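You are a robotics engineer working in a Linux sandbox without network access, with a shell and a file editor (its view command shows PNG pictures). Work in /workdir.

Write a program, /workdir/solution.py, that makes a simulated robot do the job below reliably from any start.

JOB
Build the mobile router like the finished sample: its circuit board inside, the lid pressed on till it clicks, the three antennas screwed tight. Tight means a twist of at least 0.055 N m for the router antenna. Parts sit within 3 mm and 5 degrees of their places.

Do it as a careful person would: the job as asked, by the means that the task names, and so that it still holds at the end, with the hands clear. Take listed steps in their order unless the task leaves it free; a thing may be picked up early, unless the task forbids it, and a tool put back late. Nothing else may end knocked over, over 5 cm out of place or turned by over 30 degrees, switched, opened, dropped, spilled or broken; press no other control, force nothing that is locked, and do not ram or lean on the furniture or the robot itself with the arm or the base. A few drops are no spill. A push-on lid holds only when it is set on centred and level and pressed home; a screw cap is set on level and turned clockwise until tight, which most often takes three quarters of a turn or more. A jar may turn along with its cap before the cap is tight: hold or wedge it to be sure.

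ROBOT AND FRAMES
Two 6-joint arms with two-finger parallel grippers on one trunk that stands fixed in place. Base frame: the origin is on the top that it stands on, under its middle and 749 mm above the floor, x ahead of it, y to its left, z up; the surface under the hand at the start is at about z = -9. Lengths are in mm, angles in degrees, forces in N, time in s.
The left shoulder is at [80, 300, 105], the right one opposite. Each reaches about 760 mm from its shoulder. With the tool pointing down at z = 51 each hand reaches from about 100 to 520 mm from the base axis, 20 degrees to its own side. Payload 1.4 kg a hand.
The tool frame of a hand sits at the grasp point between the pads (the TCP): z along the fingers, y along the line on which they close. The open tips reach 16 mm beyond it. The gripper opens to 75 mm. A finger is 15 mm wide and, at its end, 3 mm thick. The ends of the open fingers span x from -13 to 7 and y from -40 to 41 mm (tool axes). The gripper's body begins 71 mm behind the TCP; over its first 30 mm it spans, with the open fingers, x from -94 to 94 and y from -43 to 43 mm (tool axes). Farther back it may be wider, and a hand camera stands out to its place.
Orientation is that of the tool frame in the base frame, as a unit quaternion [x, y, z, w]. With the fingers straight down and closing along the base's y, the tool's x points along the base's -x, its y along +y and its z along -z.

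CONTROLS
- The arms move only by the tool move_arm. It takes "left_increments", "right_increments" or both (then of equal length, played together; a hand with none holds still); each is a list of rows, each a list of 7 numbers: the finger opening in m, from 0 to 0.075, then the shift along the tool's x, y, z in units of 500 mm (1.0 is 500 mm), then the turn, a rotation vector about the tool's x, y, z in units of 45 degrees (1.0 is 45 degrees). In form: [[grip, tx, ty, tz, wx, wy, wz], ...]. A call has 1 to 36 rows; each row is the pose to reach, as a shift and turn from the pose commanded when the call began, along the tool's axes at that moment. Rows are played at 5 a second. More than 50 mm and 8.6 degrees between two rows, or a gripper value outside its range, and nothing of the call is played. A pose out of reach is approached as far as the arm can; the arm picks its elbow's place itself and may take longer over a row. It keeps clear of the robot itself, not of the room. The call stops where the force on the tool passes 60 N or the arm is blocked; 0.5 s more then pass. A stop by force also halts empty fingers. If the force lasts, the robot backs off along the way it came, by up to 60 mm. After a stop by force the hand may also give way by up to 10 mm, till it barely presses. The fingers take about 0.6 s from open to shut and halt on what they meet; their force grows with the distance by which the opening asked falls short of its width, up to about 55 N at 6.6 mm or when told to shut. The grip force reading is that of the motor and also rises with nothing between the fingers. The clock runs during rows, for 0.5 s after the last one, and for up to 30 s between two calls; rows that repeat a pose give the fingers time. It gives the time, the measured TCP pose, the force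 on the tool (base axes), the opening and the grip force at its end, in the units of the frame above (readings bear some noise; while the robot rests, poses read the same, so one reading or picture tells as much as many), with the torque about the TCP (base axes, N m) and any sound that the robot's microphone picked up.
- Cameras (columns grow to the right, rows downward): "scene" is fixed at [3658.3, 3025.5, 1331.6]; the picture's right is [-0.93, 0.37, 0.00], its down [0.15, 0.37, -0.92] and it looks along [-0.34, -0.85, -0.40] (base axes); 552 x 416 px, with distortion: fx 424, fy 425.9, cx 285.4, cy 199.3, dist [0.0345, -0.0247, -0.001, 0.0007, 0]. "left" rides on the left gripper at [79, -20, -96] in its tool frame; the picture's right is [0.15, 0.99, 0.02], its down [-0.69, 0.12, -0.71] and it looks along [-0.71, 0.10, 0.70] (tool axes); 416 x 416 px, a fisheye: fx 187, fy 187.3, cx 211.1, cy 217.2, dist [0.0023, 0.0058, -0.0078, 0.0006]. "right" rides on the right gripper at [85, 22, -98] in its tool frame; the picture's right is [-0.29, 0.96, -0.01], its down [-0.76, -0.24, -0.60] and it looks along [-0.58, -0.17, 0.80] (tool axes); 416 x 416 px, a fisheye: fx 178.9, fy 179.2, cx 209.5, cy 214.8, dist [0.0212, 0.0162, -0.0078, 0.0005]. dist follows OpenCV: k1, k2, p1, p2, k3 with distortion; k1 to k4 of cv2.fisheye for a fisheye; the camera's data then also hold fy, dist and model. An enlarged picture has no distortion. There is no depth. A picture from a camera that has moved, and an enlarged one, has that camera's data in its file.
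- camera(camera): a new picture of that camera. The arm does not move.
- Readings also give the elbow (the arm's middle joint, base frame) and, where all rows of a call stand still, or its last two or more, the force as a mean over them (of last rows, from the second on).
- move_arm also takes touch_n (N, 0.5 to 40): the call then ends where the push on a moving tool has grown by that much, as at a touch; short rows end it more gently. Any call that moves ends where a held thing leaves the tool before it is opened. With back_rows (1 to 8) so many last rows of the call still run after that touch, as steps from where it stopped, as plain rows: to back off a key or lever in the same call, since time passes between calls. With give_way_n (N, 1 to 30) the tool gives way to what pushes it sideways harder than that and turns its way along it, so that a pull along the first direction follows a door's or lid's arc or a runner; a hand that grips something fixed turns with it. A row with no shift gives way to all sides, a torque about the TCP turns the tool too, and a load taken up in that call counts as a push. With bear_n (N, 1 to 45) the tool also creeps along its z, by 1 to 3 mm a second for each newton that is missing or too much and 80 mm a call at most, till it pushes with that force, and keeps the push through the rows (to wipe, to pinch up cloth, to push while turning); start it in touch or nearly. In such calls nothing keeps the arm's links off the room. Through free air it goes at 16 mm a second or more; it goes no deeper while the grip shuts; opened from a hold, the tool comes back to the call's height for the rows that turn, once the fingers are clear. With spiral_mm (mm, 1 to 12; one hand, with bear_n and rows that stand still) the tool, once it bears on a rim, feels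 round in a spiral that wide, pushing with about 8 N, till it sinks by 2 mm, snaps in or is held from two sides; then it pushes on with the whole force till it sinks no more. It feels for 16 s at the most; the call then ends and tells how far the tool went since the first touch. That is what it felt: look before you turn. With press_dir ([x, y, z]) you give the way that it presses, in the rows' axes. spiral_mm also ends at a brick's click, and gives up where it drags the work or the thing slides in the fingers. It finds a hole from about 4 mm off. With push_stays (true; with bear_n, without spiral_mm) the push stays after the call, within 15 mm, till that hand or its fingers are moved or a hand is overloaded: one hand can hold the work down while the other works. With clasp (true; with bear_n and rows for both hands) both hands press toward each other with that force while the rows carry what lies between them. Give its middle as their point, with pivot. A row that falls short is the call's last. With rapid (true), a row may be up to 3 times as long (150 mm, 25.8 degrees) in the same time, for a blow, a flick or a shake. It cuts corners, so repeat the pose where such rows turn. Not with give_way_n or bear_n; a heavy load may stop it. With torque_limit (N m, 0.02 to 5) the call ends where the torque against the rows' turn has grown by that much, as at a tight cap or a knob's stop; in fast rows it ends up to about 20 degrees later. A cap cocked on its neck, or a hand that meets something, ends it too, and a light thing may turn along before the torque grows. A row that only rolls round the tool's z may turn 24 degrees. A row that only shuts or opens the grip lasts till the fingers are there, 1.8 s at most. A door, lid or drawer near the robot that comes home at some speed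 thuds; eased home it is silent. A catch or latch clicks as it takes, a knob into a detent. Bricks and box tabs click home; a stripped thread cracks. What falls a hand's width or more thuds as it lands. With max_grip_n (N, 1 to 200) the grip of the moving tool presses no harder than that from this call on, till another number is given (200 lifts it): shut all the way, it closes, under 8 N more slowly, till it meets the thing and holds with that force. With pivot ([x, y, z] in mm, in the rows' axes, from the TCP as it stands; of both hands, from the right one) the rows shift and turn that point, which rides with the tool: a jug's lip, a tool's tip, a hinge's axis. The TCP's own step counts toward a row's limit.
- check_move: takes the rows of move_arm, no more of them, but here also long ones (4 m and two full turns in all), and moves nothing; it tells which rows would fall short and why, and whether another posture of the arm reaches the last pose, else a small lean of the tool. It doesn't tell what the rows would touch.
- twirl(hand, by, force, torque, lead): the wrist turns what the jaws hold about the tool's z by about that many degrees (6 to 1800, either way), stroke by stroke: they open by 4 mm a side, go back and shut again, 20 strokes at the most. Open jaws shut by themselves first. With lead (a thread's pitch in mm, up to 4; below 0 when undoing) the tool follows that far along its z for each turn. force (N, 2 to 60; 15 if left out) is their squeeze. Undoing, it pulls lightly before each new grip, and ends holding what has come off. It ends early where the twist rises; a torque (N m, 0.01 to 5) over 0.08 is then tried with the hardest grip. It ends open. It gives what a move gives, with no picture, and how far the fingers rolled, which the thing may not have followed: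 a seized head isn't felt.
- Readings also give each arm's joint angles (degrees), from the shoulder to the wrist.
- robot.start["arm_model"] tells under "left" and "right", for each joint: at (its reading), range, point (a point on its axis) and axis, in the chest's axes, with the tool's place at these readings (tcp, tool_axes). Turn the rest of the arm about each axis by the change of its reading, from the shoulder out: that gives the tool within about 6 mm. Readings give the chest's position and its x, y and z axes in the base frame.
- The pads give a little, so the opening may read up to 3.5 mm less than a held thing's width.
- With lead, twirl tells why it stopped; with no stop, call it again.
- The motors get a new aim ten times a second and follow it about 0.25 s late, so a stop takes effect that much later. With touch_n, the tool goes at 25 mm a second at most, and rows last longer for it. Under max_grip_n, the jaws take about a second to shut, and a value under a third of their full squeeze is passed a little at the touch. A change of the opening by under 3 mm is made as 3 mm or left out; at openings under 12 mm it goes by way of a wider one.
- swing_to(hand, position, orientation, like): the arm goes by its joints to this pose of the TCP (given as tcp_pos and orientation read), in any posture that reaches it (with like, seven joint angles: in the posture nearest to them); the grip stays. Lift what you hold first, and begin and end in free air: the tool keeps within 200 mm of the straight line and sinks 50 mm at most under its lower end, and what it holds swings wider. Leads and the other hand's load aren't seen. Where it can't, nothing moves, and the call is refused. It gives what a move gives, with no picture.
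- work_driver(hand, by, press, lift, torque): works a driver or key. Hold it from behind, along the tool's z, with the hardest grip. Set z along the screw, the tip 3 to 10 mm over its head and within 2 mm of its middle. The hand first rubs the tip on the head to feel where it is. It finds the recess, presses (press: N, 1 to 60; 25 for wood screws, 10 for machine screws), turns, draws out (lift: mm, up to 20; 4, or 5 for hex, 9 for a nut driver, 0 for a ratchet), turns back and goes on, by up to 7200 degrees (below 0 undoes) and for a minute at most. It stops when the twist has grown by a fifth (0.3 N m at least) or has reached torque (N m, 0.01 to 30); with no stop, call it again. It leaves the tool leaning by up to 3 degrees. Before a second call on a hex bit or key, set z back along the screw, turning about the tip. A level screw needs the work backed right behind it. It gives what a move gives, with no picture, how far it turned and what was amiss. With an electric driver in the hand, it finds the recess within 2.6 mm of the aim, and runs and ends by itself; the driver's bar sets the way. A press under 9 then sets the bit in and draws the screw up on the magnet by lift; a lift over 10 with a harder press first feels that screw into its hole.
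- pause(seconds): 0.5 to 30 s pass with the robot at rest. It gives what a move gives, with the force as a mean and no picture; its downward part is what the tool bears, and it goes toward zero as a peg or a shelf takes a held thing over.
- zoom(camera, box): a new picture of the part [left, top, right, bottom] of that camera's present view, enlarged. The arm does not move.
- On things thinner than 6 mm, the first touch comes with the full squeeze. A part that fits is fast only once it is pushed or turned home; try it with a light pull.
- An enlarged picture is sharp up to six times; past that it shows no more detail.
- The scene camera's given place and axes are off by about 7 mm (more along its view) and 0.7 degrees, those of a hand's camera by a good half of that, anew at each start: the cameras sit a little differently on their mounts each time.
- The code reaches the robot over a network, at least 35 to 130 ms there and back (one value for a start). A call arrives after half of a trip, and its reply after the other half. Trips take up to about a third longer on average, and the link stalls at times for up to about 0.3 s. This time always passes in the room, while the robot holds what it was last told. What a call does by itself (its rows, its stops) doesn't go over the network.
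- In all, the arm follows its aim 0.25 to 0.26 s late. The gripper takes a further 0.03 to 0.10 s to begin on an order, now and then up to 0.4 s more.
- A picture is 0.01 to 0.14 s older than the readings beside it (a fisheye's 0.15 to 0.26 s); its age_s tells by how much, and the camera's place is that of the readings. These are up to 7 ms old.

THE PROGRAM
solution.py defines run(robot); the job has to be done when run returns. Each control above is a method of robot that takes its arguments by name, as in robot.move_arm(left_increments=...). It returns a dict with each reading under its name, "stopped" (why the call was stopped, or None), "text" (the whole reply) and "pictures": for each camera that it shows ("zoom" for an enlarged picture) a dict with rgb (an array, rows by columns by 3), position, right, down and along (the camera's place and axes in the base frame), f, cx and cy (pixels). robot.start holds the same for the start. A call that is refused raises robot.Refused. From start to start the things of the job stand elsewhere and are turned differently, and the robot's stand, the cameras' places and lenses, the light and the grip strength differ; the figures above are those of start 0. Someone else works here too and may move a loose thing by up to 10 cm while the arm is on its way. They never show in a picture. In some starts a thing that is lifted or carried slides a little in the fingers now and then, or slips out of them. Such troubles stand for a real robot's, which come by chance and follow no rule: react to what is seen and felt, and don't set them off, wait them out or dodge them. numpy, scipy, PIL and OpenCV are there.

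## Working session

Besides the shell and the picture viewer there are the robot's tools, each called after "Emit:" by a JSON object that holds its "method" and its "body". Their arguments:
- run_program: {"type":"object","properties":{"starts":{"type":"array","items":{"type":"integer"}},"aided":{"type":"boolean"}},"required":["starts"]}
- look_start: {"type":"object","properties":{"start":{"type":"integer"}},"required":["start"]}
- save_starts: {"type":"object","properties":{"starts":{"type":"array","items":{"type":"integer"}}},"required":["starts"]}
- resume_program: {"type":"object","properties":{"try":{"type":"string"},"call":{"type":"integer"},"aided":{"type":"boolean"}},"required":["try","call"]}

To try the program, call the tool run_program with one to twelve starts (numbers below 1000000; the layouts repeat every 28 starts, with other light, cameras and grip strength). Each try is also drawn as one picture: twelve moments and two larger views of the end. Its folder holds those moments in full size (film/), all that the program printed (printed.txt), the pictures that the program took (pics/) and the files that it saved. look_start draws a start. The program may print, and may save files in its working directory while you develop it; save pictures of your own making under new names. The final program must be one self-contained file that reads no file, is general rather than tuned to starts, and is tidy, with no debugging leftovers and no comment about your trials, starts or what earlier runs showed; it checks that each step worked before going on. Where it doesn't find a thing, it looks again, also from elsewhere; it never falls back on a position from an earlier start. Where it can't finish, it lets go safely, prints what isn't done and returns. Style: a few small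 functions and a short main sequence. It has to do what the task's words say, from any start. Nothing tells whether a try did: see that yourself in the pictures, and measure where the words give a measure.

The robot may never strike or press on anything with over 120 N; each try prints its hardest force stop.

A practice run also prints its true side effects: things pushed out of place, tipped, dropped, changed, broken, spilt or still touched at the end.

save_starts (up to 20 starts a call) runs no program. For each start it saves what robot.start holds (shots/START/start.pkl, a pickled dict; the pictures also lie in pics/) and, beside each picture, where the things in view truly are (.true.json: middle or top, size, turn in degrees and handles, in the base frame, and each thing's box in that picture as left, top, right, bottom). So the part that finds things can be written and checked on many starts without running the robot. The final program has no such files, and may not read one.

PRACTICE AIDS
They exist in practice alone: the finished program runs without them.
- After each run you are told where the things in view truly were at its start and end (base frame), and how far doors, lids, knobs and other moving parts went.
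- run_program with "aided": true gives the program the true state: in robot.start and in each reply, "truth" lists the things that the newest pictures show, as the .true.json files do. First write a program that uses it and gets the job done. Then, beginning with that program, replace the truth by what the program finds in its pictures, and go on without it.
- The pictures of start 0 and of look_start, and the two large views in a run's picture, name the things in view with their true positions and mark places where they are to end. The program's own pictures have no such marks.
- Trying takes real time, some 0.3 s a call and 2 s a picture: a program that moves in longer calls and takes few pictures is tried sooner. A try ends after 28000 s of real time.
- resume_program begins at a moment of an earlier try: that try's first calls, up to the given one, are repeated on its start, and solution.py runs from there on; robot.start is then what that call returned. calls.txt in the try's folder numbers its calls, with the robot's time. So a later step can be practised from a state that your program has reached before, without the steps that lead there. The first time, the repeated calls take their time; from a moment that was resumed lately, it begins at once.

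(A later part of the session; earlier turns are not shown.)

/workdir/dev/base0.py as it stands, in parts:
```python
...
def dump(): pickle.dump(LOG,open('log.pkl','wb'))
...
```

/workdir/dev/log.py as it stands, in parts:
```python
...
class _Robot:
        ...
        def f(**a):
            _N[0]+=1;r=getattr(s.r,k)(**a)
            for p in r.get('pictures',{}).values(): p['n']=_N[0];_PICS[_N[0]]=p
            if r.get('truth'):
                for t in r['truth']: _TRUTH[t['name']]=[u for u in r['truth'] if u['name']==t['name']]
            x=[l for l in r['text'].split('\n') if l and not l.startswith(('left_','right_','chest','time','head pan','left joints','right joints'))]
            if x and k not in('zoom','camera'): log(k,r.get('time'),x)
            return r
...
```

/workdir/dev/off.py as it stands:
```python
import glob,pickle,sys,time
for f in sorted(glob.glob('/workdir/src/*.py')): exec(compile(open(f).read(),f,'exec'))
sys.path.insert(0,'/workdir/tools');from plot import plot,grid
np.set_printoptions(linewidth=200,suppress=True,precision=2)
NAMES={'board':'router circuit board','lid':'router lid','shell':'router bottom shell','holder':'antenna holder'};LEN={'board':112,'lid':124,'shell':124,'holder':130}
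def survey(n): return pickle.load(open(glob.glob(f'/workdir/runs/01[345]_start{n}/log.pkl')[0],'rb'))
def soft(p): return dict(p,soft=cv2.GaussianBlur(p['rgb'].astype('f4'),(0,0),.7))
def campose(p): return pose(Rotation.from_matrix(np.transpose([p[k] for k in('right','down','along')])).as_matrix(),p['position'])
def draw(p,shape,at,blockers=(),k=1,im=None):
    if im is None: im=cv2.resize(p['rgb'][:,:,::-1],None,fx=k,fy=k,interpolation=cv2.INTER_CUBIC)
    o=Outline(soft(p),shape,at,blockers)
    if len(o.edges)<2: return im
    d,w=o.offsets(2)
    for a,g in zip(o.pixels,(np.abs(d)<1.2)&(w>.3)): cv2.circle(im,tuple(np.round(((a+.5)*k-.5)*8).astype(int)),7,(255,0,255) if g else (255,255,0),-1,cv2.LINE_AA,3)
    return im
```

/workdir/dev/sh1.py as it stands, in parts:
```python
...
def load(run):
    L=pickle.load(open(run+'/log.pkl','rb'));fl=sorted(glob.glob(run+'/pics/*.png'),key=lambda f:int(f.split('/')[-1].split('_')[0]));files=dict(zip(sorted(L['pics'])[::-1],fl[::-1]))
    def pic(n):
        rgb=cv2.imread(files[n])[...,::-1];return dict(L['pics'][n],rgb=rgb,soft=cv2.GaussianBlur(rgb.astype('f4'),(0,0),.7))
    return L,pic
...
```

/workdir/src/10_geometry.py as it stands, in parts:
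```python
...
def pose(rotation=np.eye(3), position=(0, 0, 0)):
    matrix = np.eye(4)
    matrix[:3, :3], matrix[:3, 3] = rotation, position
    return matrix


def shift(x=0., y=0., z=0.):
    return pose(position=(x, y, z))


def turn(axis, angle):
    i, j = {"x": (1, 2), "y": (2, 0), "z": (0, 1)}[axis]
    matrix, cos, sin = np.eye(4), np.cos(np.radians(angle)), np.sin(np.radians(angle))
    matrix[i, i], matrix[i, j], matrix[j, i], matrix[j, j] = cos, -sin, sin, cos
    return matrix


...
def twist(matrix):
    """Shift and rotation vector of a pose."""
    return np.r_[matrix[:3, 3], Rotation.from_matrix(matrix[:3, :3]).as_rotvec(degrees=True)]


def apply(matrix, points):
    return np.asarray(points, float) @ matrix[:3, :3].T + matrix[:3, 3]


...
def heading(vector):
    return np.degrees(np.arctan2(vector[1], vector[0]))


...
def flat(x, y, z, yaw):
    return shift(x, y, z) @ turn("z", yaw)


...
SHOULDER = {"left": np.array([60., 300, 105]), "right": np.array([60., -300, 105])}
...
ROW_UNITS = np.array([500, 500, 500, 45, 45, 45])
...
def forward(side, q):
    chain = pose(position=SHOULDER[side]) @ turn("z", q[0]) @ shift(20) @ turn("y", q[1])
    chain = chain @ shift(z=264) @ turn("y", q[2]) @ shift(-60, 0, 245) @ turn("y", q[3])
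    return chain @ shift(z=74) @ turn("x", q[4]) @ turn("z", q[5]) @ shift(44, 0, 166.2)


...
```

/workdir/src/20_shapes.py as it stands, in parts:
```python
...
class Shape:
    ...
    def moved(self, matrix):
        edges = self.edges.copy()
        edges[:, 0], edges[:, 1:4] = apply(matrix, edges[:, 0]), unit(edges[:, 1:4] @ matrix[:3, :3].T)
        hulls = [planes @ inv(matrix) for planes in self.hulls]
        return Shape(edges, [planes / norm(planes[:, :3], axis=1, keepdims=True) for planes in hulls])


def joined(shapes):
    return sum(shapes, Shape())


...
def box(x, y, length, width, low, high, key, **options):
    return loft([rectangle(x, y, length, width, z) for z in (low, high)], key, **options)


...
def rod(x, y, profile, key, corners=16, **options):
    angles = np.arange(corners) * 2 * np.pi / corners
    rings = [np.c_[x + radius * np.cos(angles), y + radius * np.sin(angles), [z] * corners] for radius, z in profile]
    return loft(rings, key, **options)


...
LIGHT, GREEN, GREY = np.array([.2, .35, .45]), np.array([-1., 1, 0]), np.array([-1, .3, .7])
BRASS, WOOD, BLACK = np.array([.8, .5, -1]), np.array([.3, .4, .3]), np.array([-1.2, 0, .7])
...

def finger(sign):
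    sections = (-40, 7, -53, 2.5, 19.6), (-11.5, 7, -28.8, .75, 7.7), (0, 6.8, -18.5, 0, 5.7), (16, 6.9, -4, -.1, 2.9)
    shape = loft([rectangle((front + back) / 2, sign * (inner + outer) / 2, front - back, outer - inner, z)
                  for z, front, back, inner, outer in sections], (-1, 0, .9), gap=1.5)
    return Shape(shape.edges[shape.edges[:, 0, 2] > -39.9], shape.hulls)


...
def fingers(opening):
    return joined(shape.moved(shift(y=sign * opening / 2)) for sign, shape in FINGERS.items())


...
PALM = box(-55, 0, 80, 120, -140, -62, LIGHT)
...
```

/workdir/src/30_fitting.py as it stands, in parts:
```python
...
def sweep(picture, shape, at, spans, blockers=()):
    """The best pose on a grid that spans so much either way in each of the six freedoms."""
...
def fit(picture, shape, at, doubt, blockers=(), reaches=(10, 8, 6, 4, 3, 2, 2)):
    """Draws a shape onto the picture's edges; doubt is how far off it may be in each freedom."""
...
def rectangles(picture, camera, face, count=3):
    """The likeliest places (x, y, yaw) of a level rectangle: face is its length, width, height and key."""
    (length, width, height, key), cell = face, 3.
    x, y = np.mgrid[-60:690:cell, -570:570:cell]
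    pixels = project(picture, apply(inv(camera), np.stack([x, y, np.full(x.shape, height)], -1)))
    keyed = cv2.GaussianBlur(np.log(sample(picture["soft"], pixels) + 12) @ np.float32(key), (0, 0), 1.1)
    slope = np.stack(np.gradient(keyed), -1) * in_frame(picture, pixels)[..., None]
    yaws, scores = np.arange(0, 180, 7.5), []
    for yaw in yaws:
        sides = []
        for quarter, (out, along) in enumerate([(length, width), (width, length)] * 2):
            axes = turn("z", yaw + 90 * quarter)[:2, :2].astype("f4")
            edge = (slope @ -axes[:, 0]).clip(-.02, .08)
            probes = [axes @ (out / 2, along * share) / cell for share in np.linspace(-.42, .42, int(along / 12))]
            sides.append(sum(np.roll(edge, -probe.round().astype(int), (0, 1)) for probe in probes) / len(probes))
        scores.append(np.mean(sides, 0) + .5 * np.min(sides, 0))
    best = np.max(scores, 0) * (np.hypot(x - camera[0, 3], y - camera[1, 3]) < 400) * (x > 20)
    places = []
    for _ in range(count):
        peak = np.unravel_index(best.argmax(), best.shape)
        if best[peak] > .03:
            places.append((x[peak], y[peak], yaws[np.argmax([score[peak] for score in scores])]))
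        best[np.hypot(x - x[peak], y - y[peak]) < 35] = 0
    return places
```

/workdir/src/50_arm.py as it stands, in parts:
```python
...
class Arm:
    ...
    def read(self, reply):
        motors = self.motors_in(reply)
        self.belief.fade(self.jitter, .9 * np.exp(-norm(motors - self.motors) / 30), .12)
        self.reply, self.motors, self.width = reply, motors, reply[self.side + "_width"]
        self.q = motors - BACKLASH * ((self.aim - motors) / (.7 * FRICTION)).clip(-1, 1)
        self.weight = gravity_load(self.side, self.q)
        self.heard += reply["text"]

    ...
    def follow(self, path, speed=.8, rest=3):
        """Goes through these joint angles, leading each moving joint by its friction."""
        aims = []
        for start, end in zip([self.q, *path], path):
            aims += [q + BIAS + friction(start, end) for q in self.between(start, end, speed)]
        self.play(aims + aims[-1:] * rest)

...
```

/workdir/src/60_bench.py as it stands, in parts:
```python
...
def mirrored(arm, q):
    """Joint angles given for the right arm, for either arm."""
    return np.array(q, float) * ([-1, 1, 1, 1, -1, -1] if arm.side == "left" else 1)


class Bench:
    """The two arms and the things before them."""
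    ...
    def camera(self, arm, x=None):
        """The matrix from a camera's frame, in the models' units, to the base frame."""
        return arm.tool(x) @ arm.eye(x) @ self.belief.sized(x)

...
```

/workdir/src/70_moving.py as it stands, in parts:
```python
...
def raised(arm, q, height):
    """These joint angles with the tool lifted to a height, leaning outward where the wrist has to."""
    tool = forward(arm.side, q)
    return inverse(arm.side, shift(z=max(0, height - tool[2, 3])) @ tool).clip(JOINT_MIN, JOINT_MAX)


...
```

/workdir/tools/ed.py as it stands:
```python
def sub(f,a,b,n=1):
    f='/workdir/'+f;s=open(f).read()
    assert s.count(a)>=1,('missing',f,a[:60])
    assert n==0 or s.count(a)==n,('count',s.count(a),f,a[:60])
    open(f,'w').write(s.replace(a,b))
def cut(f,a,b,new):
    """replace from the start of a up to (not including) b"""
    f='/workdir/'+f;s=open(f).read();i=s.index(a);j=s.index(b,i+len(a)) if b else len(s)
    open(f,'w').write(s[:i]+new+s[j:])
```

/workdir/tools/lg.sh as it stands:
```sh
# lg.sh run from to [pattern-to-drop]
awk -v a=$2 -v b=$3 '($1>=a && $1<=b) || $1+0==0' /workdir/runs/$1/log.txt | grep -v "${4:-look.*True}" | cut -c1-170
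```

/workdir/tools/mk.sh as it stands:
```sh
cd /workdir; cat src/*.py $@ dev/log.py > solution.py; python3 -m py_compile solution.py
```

```bash
cd /workdir && cat > dev/e17.py <<'E'


def run(robot):
    bench=Bench(robot);rng=np.random.default_rng(int(abs(robot.start['left_tcp_pos'][2])*10));R=[]
    for arm in bench.arms:
        arm.follow([np.r_[arm.q[0], -8, 90, 84, 0, 0],mirrored(arm, (-25, -25, 118, 84, 0, 0))])
    for arm in bench.arms:
        n=0
        while n<700:
            q=mirrored(arm,rng.uniform([-40,-40,30,-20,-30,-114],[110,70,165,86,30,114]));T=forward(arm.side,q);p=T[:3,3]
            if not(-10<p[2]<130 and 30<p[0]<230 and T[2,2]<-.8): continue
            n+=1;up=raised(arm,q,200);path=[*np.linspace(arm.aim,up,8)[1:],*np.linspace(up,q,4)[1:]];back=inv(forward(arm.side,arm.aim))
            rows=[[.06,*(twist(back@forward(arm.side,a))/ROW_UNITS).tolist()] for a in path]
            try: t=robot.r.check_move(**{arm.side+'_increments':rows})['text']
            except robot.Refused as e: t='REF '+str(e)
            R.append((arm.side,q,t))
    pickle.dump((R,[a.q for a in bench.arms]),open('cm.pkl','wb'))
E
sh tools/mk.sh dev/e17.py; python3 - <<'E'
exec(open('/workdir/dev/off.py').read())
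for j in survey(9)['start']['arm_model']['left']['joints'] if 'joints' in survey(9)['start']['arm_model']['left'] else [survey(9)['start']['arm_model']['left']]: print(j)
E
```

```text
{'at': [0.61, 24.65, 0.0, 76.26, 79.44, 89.38, 0.7], 'range': [[-148.0, 173.0], [-88.0, 118.0], [0.0, 0.0], [2.0, 175.0], [-88.0, 88.0], [2.0, 178.0], [-118.0, 118.0]], 'point': [[60.0, 300.0, -40.9], [80.0, 299.8, 0.0], [80.0, 299.8, 0.0], [190.1, 298.6, 240.0], [442.0, 295.9, 252.5], [481.0, 295.5, 178.3], [441.3, 295.6, 143.2]], 'axis': [[0.0, 0.0, -1.0], [0.0106, 0.9999, 0.0], [0.0, 0.0, 0.0], [0.0106, 0.9999, 0.0], [0.0106, 0.9999, 0.0], [0.9999, -0.0106, -0.0062], [0.0063, 0.0108, 0.9999]], 'slides': [False, False, False, False, False, False, False], 'tcp': [396.5, 294.1, 12.5], 'tool_axes': [[-1.0, -0.0017, 0.0063], [-0.0018, 0.9999, -0.0108], [-0.0063, -0.0108, -0.9999]]}
```

Emit:
{"method": "run_program", "body": {"starts": [9,1]}}

```text
start 9: the program ran to its end; ended at 78 s after 1402 calls; force stops 0; side effects: none; picture: runs/032_start9/film.png
truly, at the start (base frame, mm): router bottom shell middle [299.0, -229.0, 10.0], turned 173.0 degrees; router lid middle [252.0, -50.0, 0.0], turned 86.0 degrees
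truly, at the end (base frame, mm): router bottom shell middle [299.0, -229.0, 10.0], turned 173.0 degrees; router circuit board middle [79.0, -164.0, 0.0], turned -31.0 degrees; router lid middle [252.0, -50.0, 0.0], turned 86.0 degrees

start 1: the program ran to its end; ended at 150 s after 1402 calls; force stops 0; side effects: none; picture: runs/032_start1/film.png
truly, at the start (base frame, mm): router bottom shell middle [348.0, 45.0, 20.0], turned 139.0 degrees; router circuit board middle [213.0, -168.0, 9.0], turned -164.0 degrees; router lid middle [408.0, -130.0, 9.0], turned -40.0 degrees
truly, at the end (base frame, mm): router bottom shell middle [348.0, 45.0, 20.0], turned 139.0 degrees; router circuit board middle [213.0, -168.0, 9.0], turned -164.0 degrees; router lid middle [408.0, -130.0, 9.0], turned -40.0 degrees
```

```bash
cd /workdir && python3 - <<'E'
import pickle,re,collections
R=sum((pickle.load(open(f'runs/032_start{s}/cm.pkl','rb'))[0] for s in(9,1)),[])
c=collections.Counter(re.sub(r'[-\d.]+(, )?','',t).replace('right','left')[:260] for _,q,t in R)
for k,v in c.most_common(9): print(v,repr(k))
print([t for _,q,t in R if 'body' in t][3])
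E
```

```text
1463 'every row is in reach'
515 "left hand would fall short: row  (row : the arm would meet the robot's body; short by  mm and  degrees; no clear posture reaches the last pose from here)"
388 "left hand would fall short: row  (row : the arm would meet the robot's body; short by  mm and  degrees; no clear posture reaches the last pose from here; it does with the tool turned by [] degrees about the base axes)"
155 'left hand would fall short: row  (row : joint  at its end ( is at the shoulder); short by  mm and  degrees; another posture of the arm reaches the last pose)'
96 'left hand would fall short: row  (row : joint  at its end ( is at the shoulder); short by  mm and  degrees; no clear posture reaches the last pose from here)'
79 'left hand would fall short: row  (row : joint  at its end ( is at the shoulder); short by  mm and  degrees; no clear posture reaches the last pose from here; it does with the tool turned by [] degrees about the base axes)'
39 'left hand would fall short: row  (row : the arm would meet the other arm; short by  mm and  degrees; no clear posture reaches the last pose from here; it does with the tool turned by [] degrees about the base axes)'
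37 'left hand would fall short: row  (row : the arm would meet the other arm; short by  mm and  degrees; no clear posture reaches the last pose from here)'
15 'left hand would fall short: row  (row : the arm would meet the other arm; short by  mm and  degrees; another posture of the arm reaches the last pose)'
left hand would fall short: row 10 (row 10: the arm would meet the robot's body; short by 63.0 mm and 8.0 degrees; no clear posture reaches the last pose from here)
```

```bash
cd /workdir && cat > dev/cm.py <<'E'
exec(open('/workdir/dev/off.py').read())
import re
D=[]
for s in(9,1):
    R,Q=pickle.load(open(f'/workdir/runs/032_start{s}/cm.pkl','rb'))
    for side,q,t in R:
        arm=namedtuple('A','side')(side);up=raised(arm,q,200);path=[*np.linspace(Q[side=='right'],up,8)[1:],*np.linspace(up,q,4)[1:]];path=[mirrored(arm,p) for p in path]
        m=re.search(r'\(row (\d+): (.*?); short by ([\d.]+)',t)
        if not m: D.append((path[-1],'ok',0,path[-2]));continue
        k=int(m[1])-1
        if k>0: D.append((path[k-1],'ok',0,path[k-1]));D.append((path[k],'body' if 'body' in m[2] else 'arm' if 'other' in m[2] else m[2][:7],float(m[3]),path[k-1]))
E
python3 - <<'E'
exec(open('/workdir/dev/cm.py').read())
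import collections;print(collections.Counter(d[1] for d in D))
for k in set(d[1] for d in D):
    if 'joint' in k: print(k,np.percentile([d[0] for d in D if d[1]==k],[5,50,95],axis=0).round().tolist())
im=np.full((560,1000,3),255,'u1')
for q,l,s,prev in D:
    if l in('body','arm'):
        n=norm((forward('right',q)-forward('right',prev))[:3,3]);q=q+(prev-q)*min(1,s/max(n,1))
    p=forward('right',q)[:3,3];cv2.circle(im,(int(450-p[1]),int(400-p[0])),2,{'ok':(200,200,200),'body':(0,0,255),'arm':(255,0,0)}.get(l,(0,160,0)),-1)
for x in range(0,400,100):
    for y in range(-500,500,100): cv2.circle(im,(450-y,400-x),2,(0,0,0),-1)
cv2.imwrite('v/t.jpg',im[100:440])
E
```

```text
Counter({'ok': 2800, 'body': 916, 'joint 4': 323, 'arm': 91, 'joint 6': 7})
joint 4 [[62.0, -32.0, 22.0, 63.0, -24.0, -107.0], [81.0, -1.0, 93.0, 86.0, 1.0, -88.0], [103.0, 53.0, 116.0, 86.0, 25.0, -64.0]]
joint 6 [[67.0, -31.0, 98.0, 54.0, 4.0, -103.0], [74.0, -19.0, 115.0, 86.0, 9.0, -91.0], [94.0, -1.0, 121.0, 86.0, 20.0, -71.0]]
```

View /workdir/v/t.jpg

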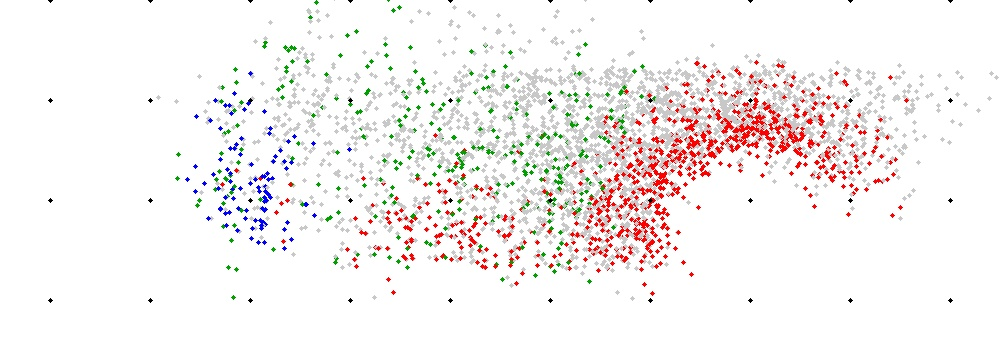

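```bash
cd /workdir && cat > dev/cm2.py <<'E'
exec(open('/workdir/dev/cm.py').read())
from scipy.optimize import minimize
Q=[];Y=[];K=[]
for q,l,s,prev in D:
    if l in('body','arm'):
        n=norm((forward('right',q)-forward('right',prev))[:3,3]);q=q+(prev-q)*min(.9,max(0,s-12)/max(n,1))
    if 'joint' not in l: Q.append(q);Y.append(l=='ok');K.append(l)
Q=np.array(Q);Y=np.array(Y);K=np.array(K)
def links(side,q):
    a=pose(position=SHOULDER[side])@turn('z',q[0])@shift(20);u=a@turn('y',q[1]);f=u@shift(z=264)@turn('y',q[2])@shift(-60);w=f@shift(z=245)@turn('y',q[3]);return a,u,f,w,forward(side,q)
Ls=np.array([links('right',q) for q in Q]);OL=np.array(links('left',np.array([25,-25,118,84,0,0.])))
G=np.array(list(itertools.product((0,.33,.67,1),(0,.5,1),(0,.5,1))));G=G[(abs(G-.5)>.4).any(1)]
def bx(x0,x1,y,z0,z1): return np.array([x0,-y,z0])+G*np.array([x1-x0,2*y,z1-z0])
def sb(P,x0,x1,y,z0,z1): return np.max([x0-P[...,0],P[...,0]-x1,abs(P[...,1])-y,z0-P[...,2],P[...,2]-z1],0)
def sr(P,x,y,r,h): return np.maximum(np.hypot(P[...,0]-x,P[...,1]-y)-r,P[...,2]-h)
tr=lambda T,P:np.einsum('nij,nkj->nki',T[:,:3,:3],P if P.ndim==3 else np.broadcast_to(P,(len(T),*P.shape)),optimize=True)+T[:,None,:3,3]
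FP=np.array([[x,y,z] for x,y,z in((0,32,16),(0,-32,16),(-53,50,-40),(-53,-50,-40),(7,50,-40),(7,-50,-40))],float);UI=inv(Ls[:,1]);AI=inv(Ls[:,0])
P0=dict(hx0=-94,hx1=30,hy=45,cx=102,cy=40,cz0=-125,cz1=-85,wx=-90,wy=35,plx=40,ply=100,plh=20,br=50,bh=80,sx=50,sy=60,sz=45,fr=50,fh=45,pr=25,px=0,ux=35,uy=35,om=10)
def gaps(p):
    p=namedtuple('P',P0)(*p)
    H=tr(Ls[:,4],np.r_[FP,bx(p.hx0,p.hx1,p.hy,-101,-71),bx(58,p.cx,p.cy,p.cz0,p.cz1)]);W=tr(Ls[:,3],bx(p.wx,35,p.wy,-30,105));A=np.concatenate([H,W],1)
    g=[sb(H-[60,-300,0],-p.plx,p.plx,p.ply,-50,p.plh).min(1),sr(H,60,-300,p.br,p.bh).min(1),sb(tr(AI,H),-p.sx,p.sx,p.sy,-p.sz,p.sz).min(1),sr(H,0,0,p.fr,p.fh).min(1),sr(A,p.px,0,p.pr,999).min(1),sb(tr(UI,A),-p.ux,p.ux,p.uy,0,264).min(1),
       np.minimum(sb(H-[60,300,0],-p.plx,p.plx,p.ply,-50,p.plh).min(1),sr(A,60,300,p.br,p.bh).min(1)),np.min([sb(apply(inv(OL[1]),A),-35,35,45,-45,300).min(1),sb(apply(inv(OL[2]),A),-30,30,35,-30,275).min(1),sb(apply(inv(OL[4]),A),-94,94,45,-260,16).min(1)],0)-p.om]
    return np.array(g)
x0=np.array(list(P0.values()),float)
def loss(p):
    m=gaps(p).min(0)*np.where(Y,1,-1);return np.log1p(np.logaddexp(0,-m/3)).sum()+(((p-x0)/15)**2).sum()
if __name__=='__main__':
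    r=minimize(loss,x0,method='L-BFGS-B',options=dict(eps=.3,maxiter=40));print(dict(zip(P0,r.x.round().tolist())));g=gaps(r.x);m=g.min(0)
    for t in(-5,0,5,10,20): print(t,'bad passed',(~Y&(m>t)).sum(),'good refused',(Y&(m<t)).sum())
    print('which',np.bincount(g.argmin(0)[~Y]))
    for i in np.where(~Y&(m>10))[0][:14]: print(K[i],Q[i].round(),Ls[i,4,:3,3].round(),g[:,i].argmin(),m[i].round())
E
time python3 dev/cm2.py
```

```text
{'hx0': -100.0, 'hx1': 0.0, 'hy': 50.0, 'cx': 85.0, 'cy': 0.0, 'cz0': -123.0, 'cz1': -85.0, 'wx': -77.0, 'wy': 41.0, 'plx': 48.0, 'ply': 120.0, 'plh': 59.0, 'br': 56.0, 'bh': 80.0, 'sx': 53.0, 'sy': 37.0, 'sz': 42.0, 'fr': 64.0, 'fh': 51.0, 'pr': 9.0, 'px': 2.0, 'ux': 39.0, 'uy': 45.0, 'om': 2.0}
-5 bad passed 496 good refused 107
0 bad passed 207 good refused 247
5 bad passed 82 good refused 450
10 bad passed 40 good refused 701
20 bad passed 13 good refused 1222
which [141   3 467  38 101 159   6  92]
body [ 86.   2. 123.  61.   5.   1.] [  89. -105.   44.] 3 22.0
arm [ 91.  31.  50.  86.  23. -36.] [141. 106. 206.] 7 32.0
body [102.  25.  67.  83.   9. -16.] [ 22.  56. 155.] 4 23.0
arm [88. 35. 42. 78.  6. 34.] [ 66. 167. 200.] 7 21.0
body [ 75. -34. 148.  59.  -7.  86.] [  39. -140.   48.] 0 12.0
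arm [88. 39. 34. 86.  6. 13.] [ 84. 149. 200.] 7 16.0
arm [ 89.  29.  58.  66.  18. -53.] [153. 162. 200.] 7 25.0
body [ -9. -28. 138.  60.  18. -17.] [ 191. -387.   78.] 5 13.0
body [ 35. -31. 134.  62.  25.   0.] [ 227. -269.  107.] 2 12.0
body [ -15.  -38.  136.   83.   20. -106.] [ 147. -424.  121.] 2 10.0
arm [ 77.  51.  45.  78.  17. 111.] [190. 200.  66.] 7 12.0
arm [89. 35. 39. 86. 13. 84.] [ 59. 170. 210.] 7 27.0
body [ 88.  -4. 100.  86.  27.  96.] [103. -52. 163.] 4 18.0
body [ 82.  22.  88.  80. -17. -11.] [ 62. -12.  96.] 4 20.0
real	5m53.825s
user	5m19.444s
sys	0m38.116s
```

```bash
cd /workdir && sh tools/lg.sh 031_start1 60 110 | cut -c1-150; echo; sh tools/lg.sh 031_start6 60 135 "look.*True\|aligned 2.5"| cut -c1-120; echo;  sh tools/lg.sh 031_start10 150 230 "look.*True\|aligned 2.5"| cut -c1-120; echo; grep -B1 -A1 dip runs/031_start4/log.txt | grep -v "look\|--"
```

```text
61 aligned 1 calls 5 [0.2 0.5 0.9 0.2 -0. -0. ]
65 measure 0.75 [-0.6 1.3 -0.2 -0.3 -0.2 -0.8]
65 >> lower_onto_studs ['left']
69 measure 0.28 [4.6 -5.2 -0.5 2.2 -3.5 -2.2]
70 measure 0.71 [0.1 -1.1 -8.7 -5.3 -0.1 0.5]
76 aligned 2.5 calls 5 [0.6 1.1 -0.1 0.2 0.3 -0.1]
77 measure 0.62 [-0. -0.2 0.1 0. 0. 0.1]
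91 aligned 0.5 calls 13 [0.4 0.4 1.5 0.2 -0.2 -0. ]
92 dip 9.6 [-1.7 0.8 -11.7] [-3.5, 3.2, 0.8]
94 measure 0.68 [0.5 0.5 0.5 1.5 -1.5 -0.1]
96 look l shell False 0.50/86 [348 46 140] d [0. 0. 0.]
98 aligned 2.5 calls 3 [1.3 -0.9 -1. -0.1 -0.1 -0.5]
99 measure 0.73 [0.1 0.1 0.5 1.4 -0.8 0. ]
107 aligned 0.5 calls 7 [-0.3 0.4 -0.6 0.2 -0.3 0. ]
108 move_arm 114.4 ['stopped in row 9 (left hand): the held thing left the tool; the commanded pose is now the measured one']
109 TROUBLE the left arm stopped: the board slipped out
109 >> recover []

63 measure 0.81 [-1.2 0.8 -0.4 -0.4 -0.1 -0.1]
63 >> lower_onto_studs ['left']
67 measure 0.90 [0.1 -0.2 0.3 0.3 0.1 -0. ]
74 measure 0.91 [-0. 0. -0.1 -0.1 0.1 0. ]
80 surprise [-0.23 4.77 -0.02 -0.05 0.1 -0.09]
84 aligned 0.5 calls 9 [0. 0.6 -1.4 -1.2 -0. 0.2]
85 dip 6.6 [-1.8 -0.6 -1.5] [-3.6, 3.8, 3.4]
87 look l shell False 0.53/74 [317 -86 -55] d [0. 0. 0.]
89 look l shell False 0.52/74 [317 -86 -55] d [0. 0. 0.]
92 measure 0.91 [-0. 0.1 -0. 0. -0.1 -0. ]
106 aligned 0.5 calls 13 [0.1 0.4 1.5 0.3 0.2 0.1]
107 dip 9.5 [0.1 0.9 -4.8] [-3.2, 4.0, 2.4]
117 look l shell False 0.50/77 [316 -87 -56] d [0. 0. 0.]
120 measure 0.92 [0. 0. -0. 0. -0. -0.]
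122 look l shell False 0.50/74 [317 -87 -55] d [0. 0. 0.]
130 aligned 0.5 calls 9 [-0.2 -0.4 0.6 -0. 0.6 0.1]
131 dip 8.4 [-0.4 -0.5 -3.5] [-3.3, 6.3, 3.6]

150 measure 0.98 [-0.3 -0.1 -0. -0.1 0.5 0.1]
152 look l shell False 0.49/28 [350 4 -124] d [0. 0. 0.]
154 look l shell False 0.51/29 [350 4 -124] d [0. 0. 0.]
154 aligned 0.5 calls 3 [-0.4 0.2 0.3 -0. -0.1 0. ]
155 dip 8.6 [-0. 0.2 -1.8] [-4.3, 3.5, 5.6]
157 look l shell False 0.44/28 [350 4 -124] d [0. 0. 0.]
159 look l shell False 0.42/28 [350 4 -124] d [0. 0. 0.]
161 look l shell False 0.41/28 [350 4 -124] d [0. 0. 0.]
163 look l shell False 0.44/28 [350 4 -124] d [0. 0. 0.]
165 look l shell False 0.43/27 [350 4 -124] d [0. 0. 0.]
168 measure 0.97 [-0. -0. 0. -0. -0. 0.]
174 look l shell False 0.50/19 [350 4 -124] d [0. 0. 0.]
176 look l shell False 0.50/19 [350 4 -124] d [0. 0. 0.]
178 look l shell False 0.33/18 [350 4 -124] d [0. 0. 0.]
180 look l shell False 0.36/19 [350 4 -124] d [0. 0. 0.]
182 look l shell False 0.37/19 [350 4 -124] d [0. 0. 0.]
184 look l shell False 0.50/19 [350 4 -124] d [0. 0. 0.]
186 look l shell False 0.50/19 [350 4 -124] d [0. 0. 0.]
188 look l shell False 0.50/19 [350 4 -124] d [0. 0. 0.]
190 look l shell False 0.50/19 [350 4 -124] d [0. 0. 0.]
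192 look l shell False 0.50/19 [350 4 -124] d [0. 0. 0.]
194 look l shell False 0.50/19 [350 4 -124] d [0. 0. 0.]
196 look l shell False 0.47/18 [350 4 -124] d [0. 0. 0.]
198 look l shell False 0.50/19 [350 4 -124] d [0. 0. 0.]
200 look l shell False 0.49/19 [350 4 -124] d [0. 0. 0.]
200 aligned 0.5 calls 31 [0.1 0.4 1.6 -0.2 -0.8 0. ]
201 dip 9.9 [-1.7 0.8 -3.4] [-4.3, 3.8, 5.5]
203 look l shell False 0.43/28 [350 4 -124] d [0. 0. 0.]
207 look l shell False 0.44/28 [350 4 -124] d [0. 0. 0.]
208 measure 0.98 [-0.1 -0. 0.1 0. 0.4 0. ]
212 look l shell False 0.31/18 [350 4 -125] d [0. 0. 0.]
214 look l shell False 0.33/19 [350 4 -125] d [0. 0. 0.]
216 look l shell False 0.32/18 [350 4 -125] d [0. 0. 0.]
218 look l shell False 0.33/19 [350 4 -125] d [0. 0. 0.]
220 look l shell False 0.33/19 [350 4 -125] d [0. 0. 0.]
222 look l shell False 0.35/20 [350 4 -125] d [0. 0. 0.]
224 look l shell False 0.35/20 [350 4 -125] d [0. 0. 0.]
226 look l shell False 0.33/19 [350 4 -125] d [0. 0. 0.]
228 look l shell False 0.33/19 [350 4 -125] d [0. 0. 0.]
230 look l shell False 0.33/19 [350 4 -125] d [0. 0. 0.]

77 aligned 0.5 calls 1 [-0.2 -0.4 1. 0.1 -0.1 0.1]
78 dip 9.0 [-0.4 2.6 -11.9] [-1.8, 4.3, 0.8]
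80 measure 0.78 [0. 0. 0.1 0.1 0.1 0. ]
89 aligned 0.5 calls 5 [-0.1 -0.2 0.6 -0.5 0.1 0.1]
90 dip 8.6 [-1.2 1.6 -11.6] [-1.5, 3.9, 1.3]
92 measure 0.80 [0. 0. 0.1 0.2 0. 0. ]
107 aligned 0.5 calls 5 [0.4 -0.1 1.3 -0.3 0. -0. ]
108 dip 9.3 [-1. 1.6 -12.1] [-0.2, 1.7, 1.1]
110 measure 0.79 [-0. 0. 0.1 0. 0.1 0. ]
127 aligned 0.5 calls 7 [-0.3 0.1 0.2 0.4 0.3 0. ]
128 dip 8.2 [-1.4 3.1 -14.5] [-1.9, 3.4, -1.0]
130 measure 0.75 [0.3 -0.6 0.5 1.5 0.2 0.4]
164 aligned 0.5 calls 5 [-0.2 0.4 0.4 0.2 0. 0. ]
165 dip 8.4 [-1.6 -1.7 -9.1] [-0.1, 0.1, 2.0]
167 measure 0.96 [-0. -0. 0. 0. 0. 0.]
237 aligned 0.5 calls 5 [-0.1 -0.6 0.5 -0.3 0.2 -0.1]
238 dip 8.5 [-1.3 1.8 -10.5] [-0.6, 3.3, 2.4]
240 measure 0.81 [-1.1 0.2 -0.4 0.2 0.7 -0. ]
433 aligned 0.5 calls 3 [0. 0.4 1. -0.1 0.3 -0.4]
434 dip 8.9 [-1.2 2. -11. ] [-1.0, 3.0, 1.2]
436 measure 0.91 [-0.9 0.6 -0.1 0.5 0.7 -0. ]
625 aligned 0.5 calls 11 [-0.1 -0.3 1.2 0.1 0.3 0. ]
626 dip 9.2 [-1.1 1.1 -9.7] [-1.5, 4.6, 1.6]
628 measure 0.81 [0. 0.4 -0.5 0.2 -0.4 -0.2]
```

```bash
cd /workdir && sh tools/lg.sh 031_start6 64 84 xx | cut -c1-120; sh tools/lg.sh 031_start10 135 150 xx | cut -c1-120; python3 tools/show.py 031_start6 4 1 66 73 80 84; cp v/t.jpg v/a.jpg; python3 tools/show.py 031_start10 4 1 141-149 152; python3 -c "
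import cv2,numpy as np
a,b=cv2.imread('v/a.jpg'),cv2.imread('v/t.jpg');cv2.imwrite('v/t.jpg',np.vstack([a,b]))"
```

```text
66 look l shell True 0.82/268 [321 -83 -55] d [0.3 -0.4 0. ]
67 measure 0.90 [0.1 -0.2 0.3 0.3 0.1 -0. ]
69 look l shell True 0.61/92 [321 -83 -55] d [-0.2 0.1 0. ]
71 look l shell True 0.70/116 [321 -83 -55] d [-0. 0. 0.]
73 look l shell True 0.71/113 [321 -83 -55] d [0. -0. 0.]
73 aligned 2.5 calls 5 [-0. 0.2 -0.6 -0.6 0. 0. ]
74 measure 0.91 [-0. 0. -0.1 -0.1 0.1 0. ]
76 look l shell True 0.64/92 [321 -83 -55] d [0. 0. -0.]
78 look l shell True 0.64/89 [321 -83 -55] d [-0.1 0. 0. ]
80 surprise [-0.23 4.77 -0.02 -0.05 0.1 -0.09]
80 look l shell True 0.72/113 [317 -86 -55] d [-3.8 -2.9 0.1]
82 look l shell True 0.69/107 [317 -86 -55] d [-0.3 -0.1 -0.1]
84 look l shell True 0.77/94 [317 -86 -55] d [-0. -0.1 -0.1]
84 aligned 0.5 calls 9 [0. 0.6 -1.4 -1.2 -0. 0.2]
136 look l shell False 0.33/18 [351 5 -124] d [0. 0. 0.]
138 look l shell False 0.33/18 [351 5 -124] d [0. 0. 0.]
140 look l shell True 0.56/32 [350 5 -124] d [-0.3 0.1 0. ]
142 look l shell True 0.63/36 [351 4 -124] d [0.4 -0.3 0.1]
142 aligned 0.5 calls 21 [-0.5 -0.6 0.1 -0.1 -1. -0.3]
143 dip 8.4 [-0.3 -0.2 -0.8] [-3.9, 3.1, 5.5]
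145 look l shell True 0.63/45 [350 5 -124] d [-0.5 0.1 -0.2]
147 look l shell False 0.44/29 [350 5 -124] d [0. 0. 0.]
149 look l shell True 0.61/42 [350 4 -124] d [-0. -0.1 -0. ]
149 aligned 2.5 calls 5 [-0.3 -0.7 1.1 -0.3 -0.7 -0.1]
150 measure 0.98 [-0.3 -0.1 -0. -0.1 0.5 0.1]
```

View /workdir/v/t.jpg

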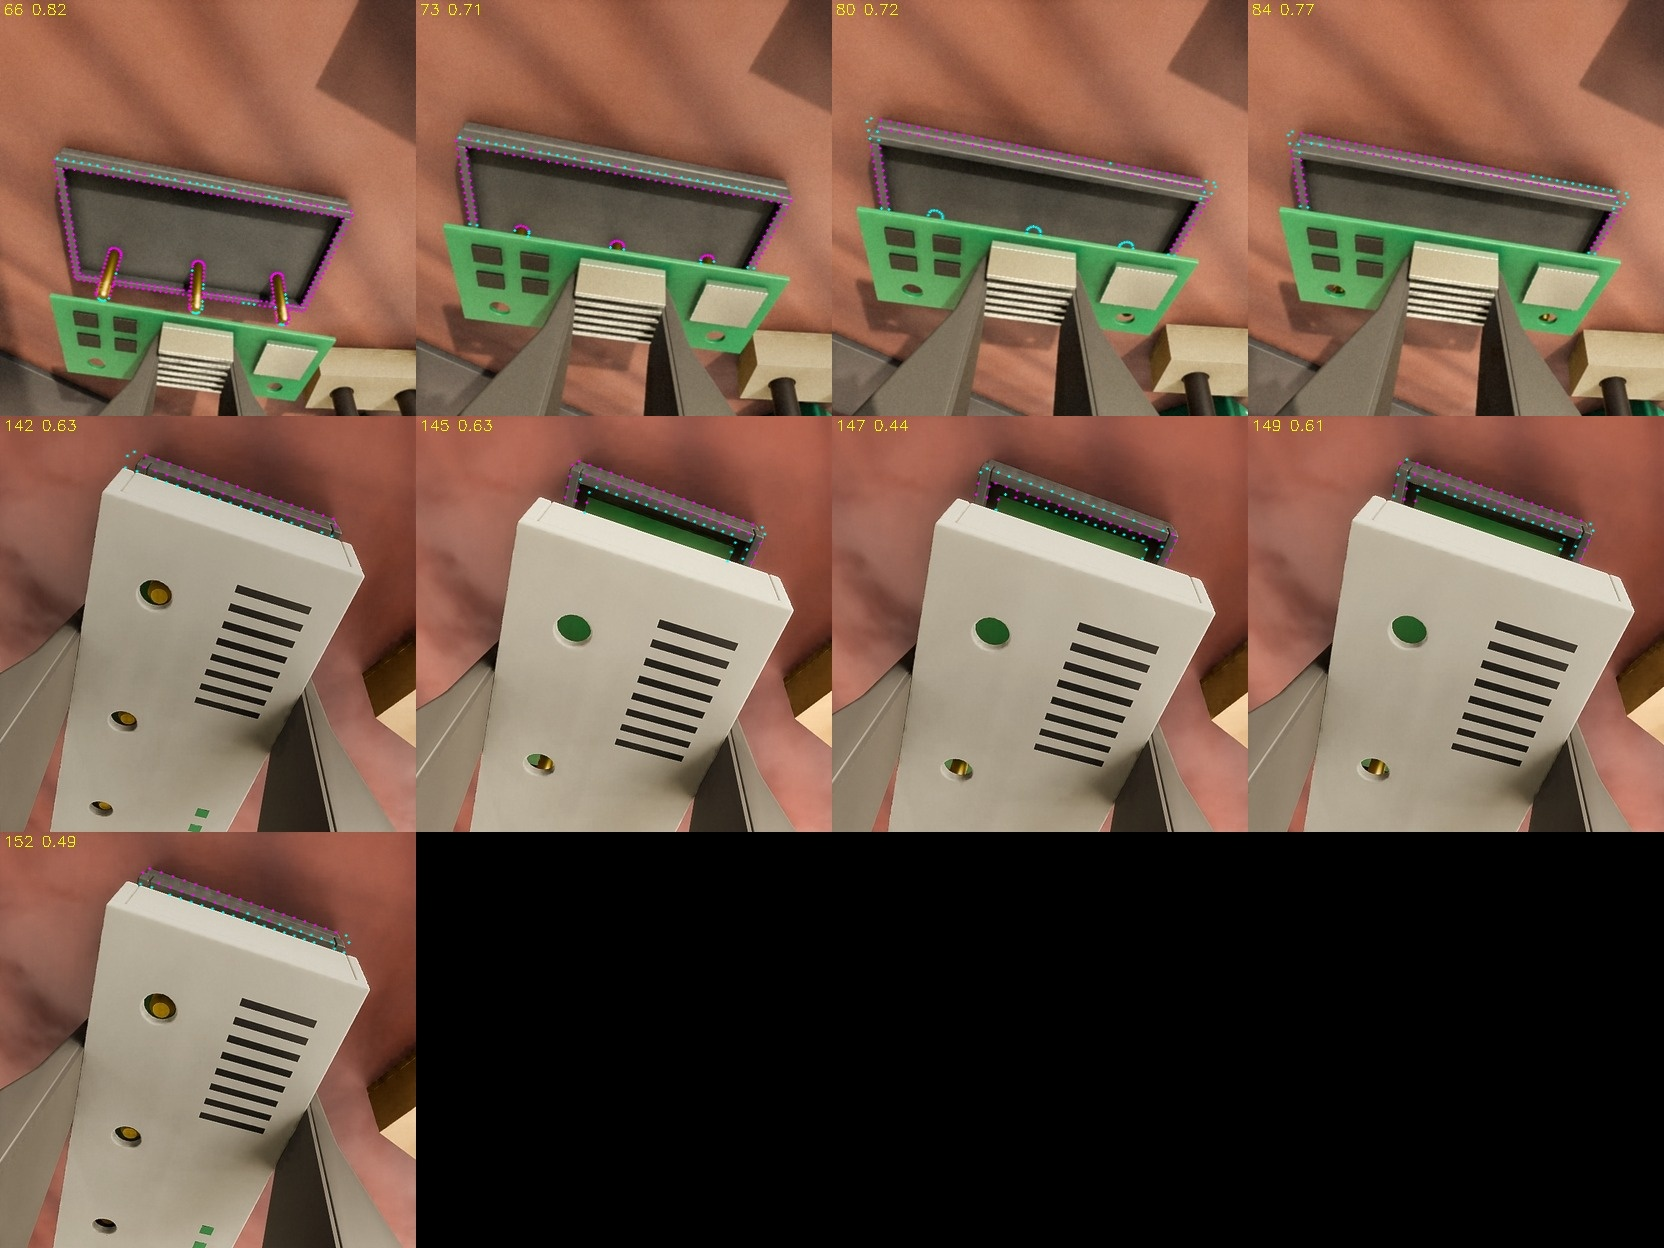

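```bash
cd /workdir && cat > /tmp/e.py <<'E'
exec(open('/workdir/tools/ed.py').read())
sub('src/30_fitting.py','y - camera[1, 3]) < 400)','y - camera[1, 3]) < 280 + length)')
sub('src/20_shapes.py','''

def finger(sign''','''SIGN = joined([box(0, 0, 322, 112, 0, 5, GREY, gap=8), *(rod(x, -6, [(6, 5), (6, 231)], BLACK - LIGHT, 4, gap=8) for x in (-121, 121)),
               box(0, 0, 434, 3, -153, 153, LIGHT, gap=16).moved(shift(0, 5, 231) @ turn("x", 12))])


def finger(sign''')
E
python3 /tmp/e.py; cat > dev/sg.py <<'E'
exec(open('dev/off.py').read())
for n in range(int(sys.argv[1]),28,2):
    d=survey(n);R=[]
    for vi,e in enumerate([e for e in d['log'] if e['kind']=='view']):
        p=soft(e['pic']);C=campose(p);tool=forward(e['side'],e['q']);bl=(fingers(75)+PALM).moved(inv(C)@tool).hulls
        for x,y,yaw in rectangles(p,C,(322,112,0,GREY),2):
            W=max((flat(x,y,-4,yaw+fl) for fl in(0,180)),key=lambda W:W[:2,1]@W[:2,3])
            f=fit(p,SIGN,sweep(p,SIGN,inv(C)@W,(24,15,0,0,0,6),bl),(25,25,12,2,2,6),bl,(6,5,4,3,2,2));W=C@f.pose
            R.append((f.score,f.points,W[0,3],W[1,3],heading(W[:,0]),vi))
    R.sort(key=lambda r:-r[0]*r[1]);print(n,*['%.2f/%d(%d,%d,%d)v%d'%r for r in R[:3]],'| wrong',*['%.2f/%d'%r[:2] for r in R if np.hypot(r[2]-R[0][2],r[3]-R[0][3])>90][:1])
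E
python3 dev/sg.py 0 > /tmp/a & python3 dev/sg.py 1 > /tmp/b; wait; sort -n /tmp/a /tmp/b
```

```text
0 0.57/144(536,-4,-89)v2 0.57/142(536,-4,-89)v2 0.55/127(580,23,-86)v5 | wrong 0.41/111
1 0.61/140(568,79,-85)v5 0.57/119(572,59,-82)v2 0.50/106(563,71,-83)v1 | wrong 0.38/99
2 0.53/126(551,95,-87)v2 0.49/110(541,26,-87)v5 0.41/109(525,103,-87)v1 | wrong 0.42/85
3 0.58/133(589,65,-95)v5 0.47/120(597,87,-94)v6 0.47/107(572,52,-85)v1 | wrong 0.30/50
4 0.56/129(549,53,-84)v2 0.52/126(546,75,-86)v1 0.53/123(534,93,-87)v0 | wrong 0.35/75
5 0.54/132(562,113,-87)v0 0.50/134(583,125,-85)v5 0.49/123(555,119,-87)v0 | wrong 0.28/55
6 0.54/143(540,24,-90)v2 0.46/114(528,-6,-94)v5 0.41/100(514,51,-90)v1 | wrong 0.30/55
7 0.57/106(540,87,-79)v7 0.56/104(541,79,-85)v2 0.51/103(538,89,-84)v0 | wrong 0.34/81
8 0.52/133(579,13,-89)v2 0.55/114(582,16,-88)v1 0.53/111(591,23,-90)v0 | wrong 0.31/68
9 0.49/104(519,27,-88)v1 0.39/110(523,24,-86)v2 0.38/104(523,-22,-87)v7 | wrong 0.39/96
10 0.58/140(564,30,-90)v6 0.58/131(565,39,-94)v1 0.51/137(574,30,-89)v7 | wrong 0.36/62
11 0.60/155(563,18,-93)v7 0.57/134(570,-2,-92)v5 0.57/121(580,21,-93)v6 | wrong 0.24/53
12 0.64/168(504,-72,-136)v5 0.68/154(535,-56,-137)v6 0.60/157(551,-38,-135)v7 | wrong 0.23/58
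13 0.46/110(538,27,-98)v5 0.44/112(527,21,-99)v6 0.45/107(529,86,-98)v2 | wrong 0.32/75
14 0.58/158(565,8,-91)v7 0.46/96(547,27,-93)v1 0.42/91(573,-1,-90)v0 | wrong 0.39/50
15 0.59/139(564,122,-83)v5 0.58/139(568,126,-82)v5 0.38/100(510,124,-91)v1 | wrong 0.31/78
16 0.43/116(563,-11,-89)v7 0.43/93(544,-41,-88)v6 0.35/79(518,-42,-97)v5 | wrong 0.34/81
17 0.57/128(586,-93,-90)v0 0.61/119(557,-78,-91)v5 0.55/129(573,-115,-88)v1 | wrong 0.34/67
18 0.61/170(551,58,-89)v7 0.67/146(577,51,-89)v5 0.57/153(571,56,-82)v2 | wrong 0.41/78
19 0.34/80(348,145,-110)v9 0.33/76(499,34,-93)v5 0.35/64(386,-324,-176)v2 | wrong 0.33/76
20 0.55/130(554,-39,-96)v1 0.58/114(570,1,-88)v6 0.53/119(561,-55,-94)v2 | wrong 0.33/50
21 0.54/133(601,107,-88)v0 0.52/126(596,86,-83)v1 0.54/119(639,129,-85)v5 | wrong 0.37/90
22 0.45/121(523,151,-82)v1 0.27/68(296,-45,-76)v1 0.25/70(368,391,-88)v0 | wrong 0.27/68
23 0.61/125(564,83,-88)v2 0.44/118(526,69,-84)v5 0.40/106(534,98,-87)v1 | wrong 0.31/66
24 0.57/127(566,-51,-97)v6 0.60/118(574,-67,-95)v5 0.52/135(590,-62,-93)v0 | wrong 0.45/71
25 0.60/141(539,-68,-89)v1 0.58/140(530,-64,-86)v0 0.59/138(564,-40,-86)v7 | wrong 0.33/42
26 0.60/152(574,-1,-84)v7 0.57/147(569,15,-84)v2 0.49/105(554,32,-87)v1 | wrong 0.28/50
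27 0.45/121(599,3,-79)v2 0.44/122(601,26,-84)v7 0.42/91(595,27,-84)v6 | wrong 0.27/61
```

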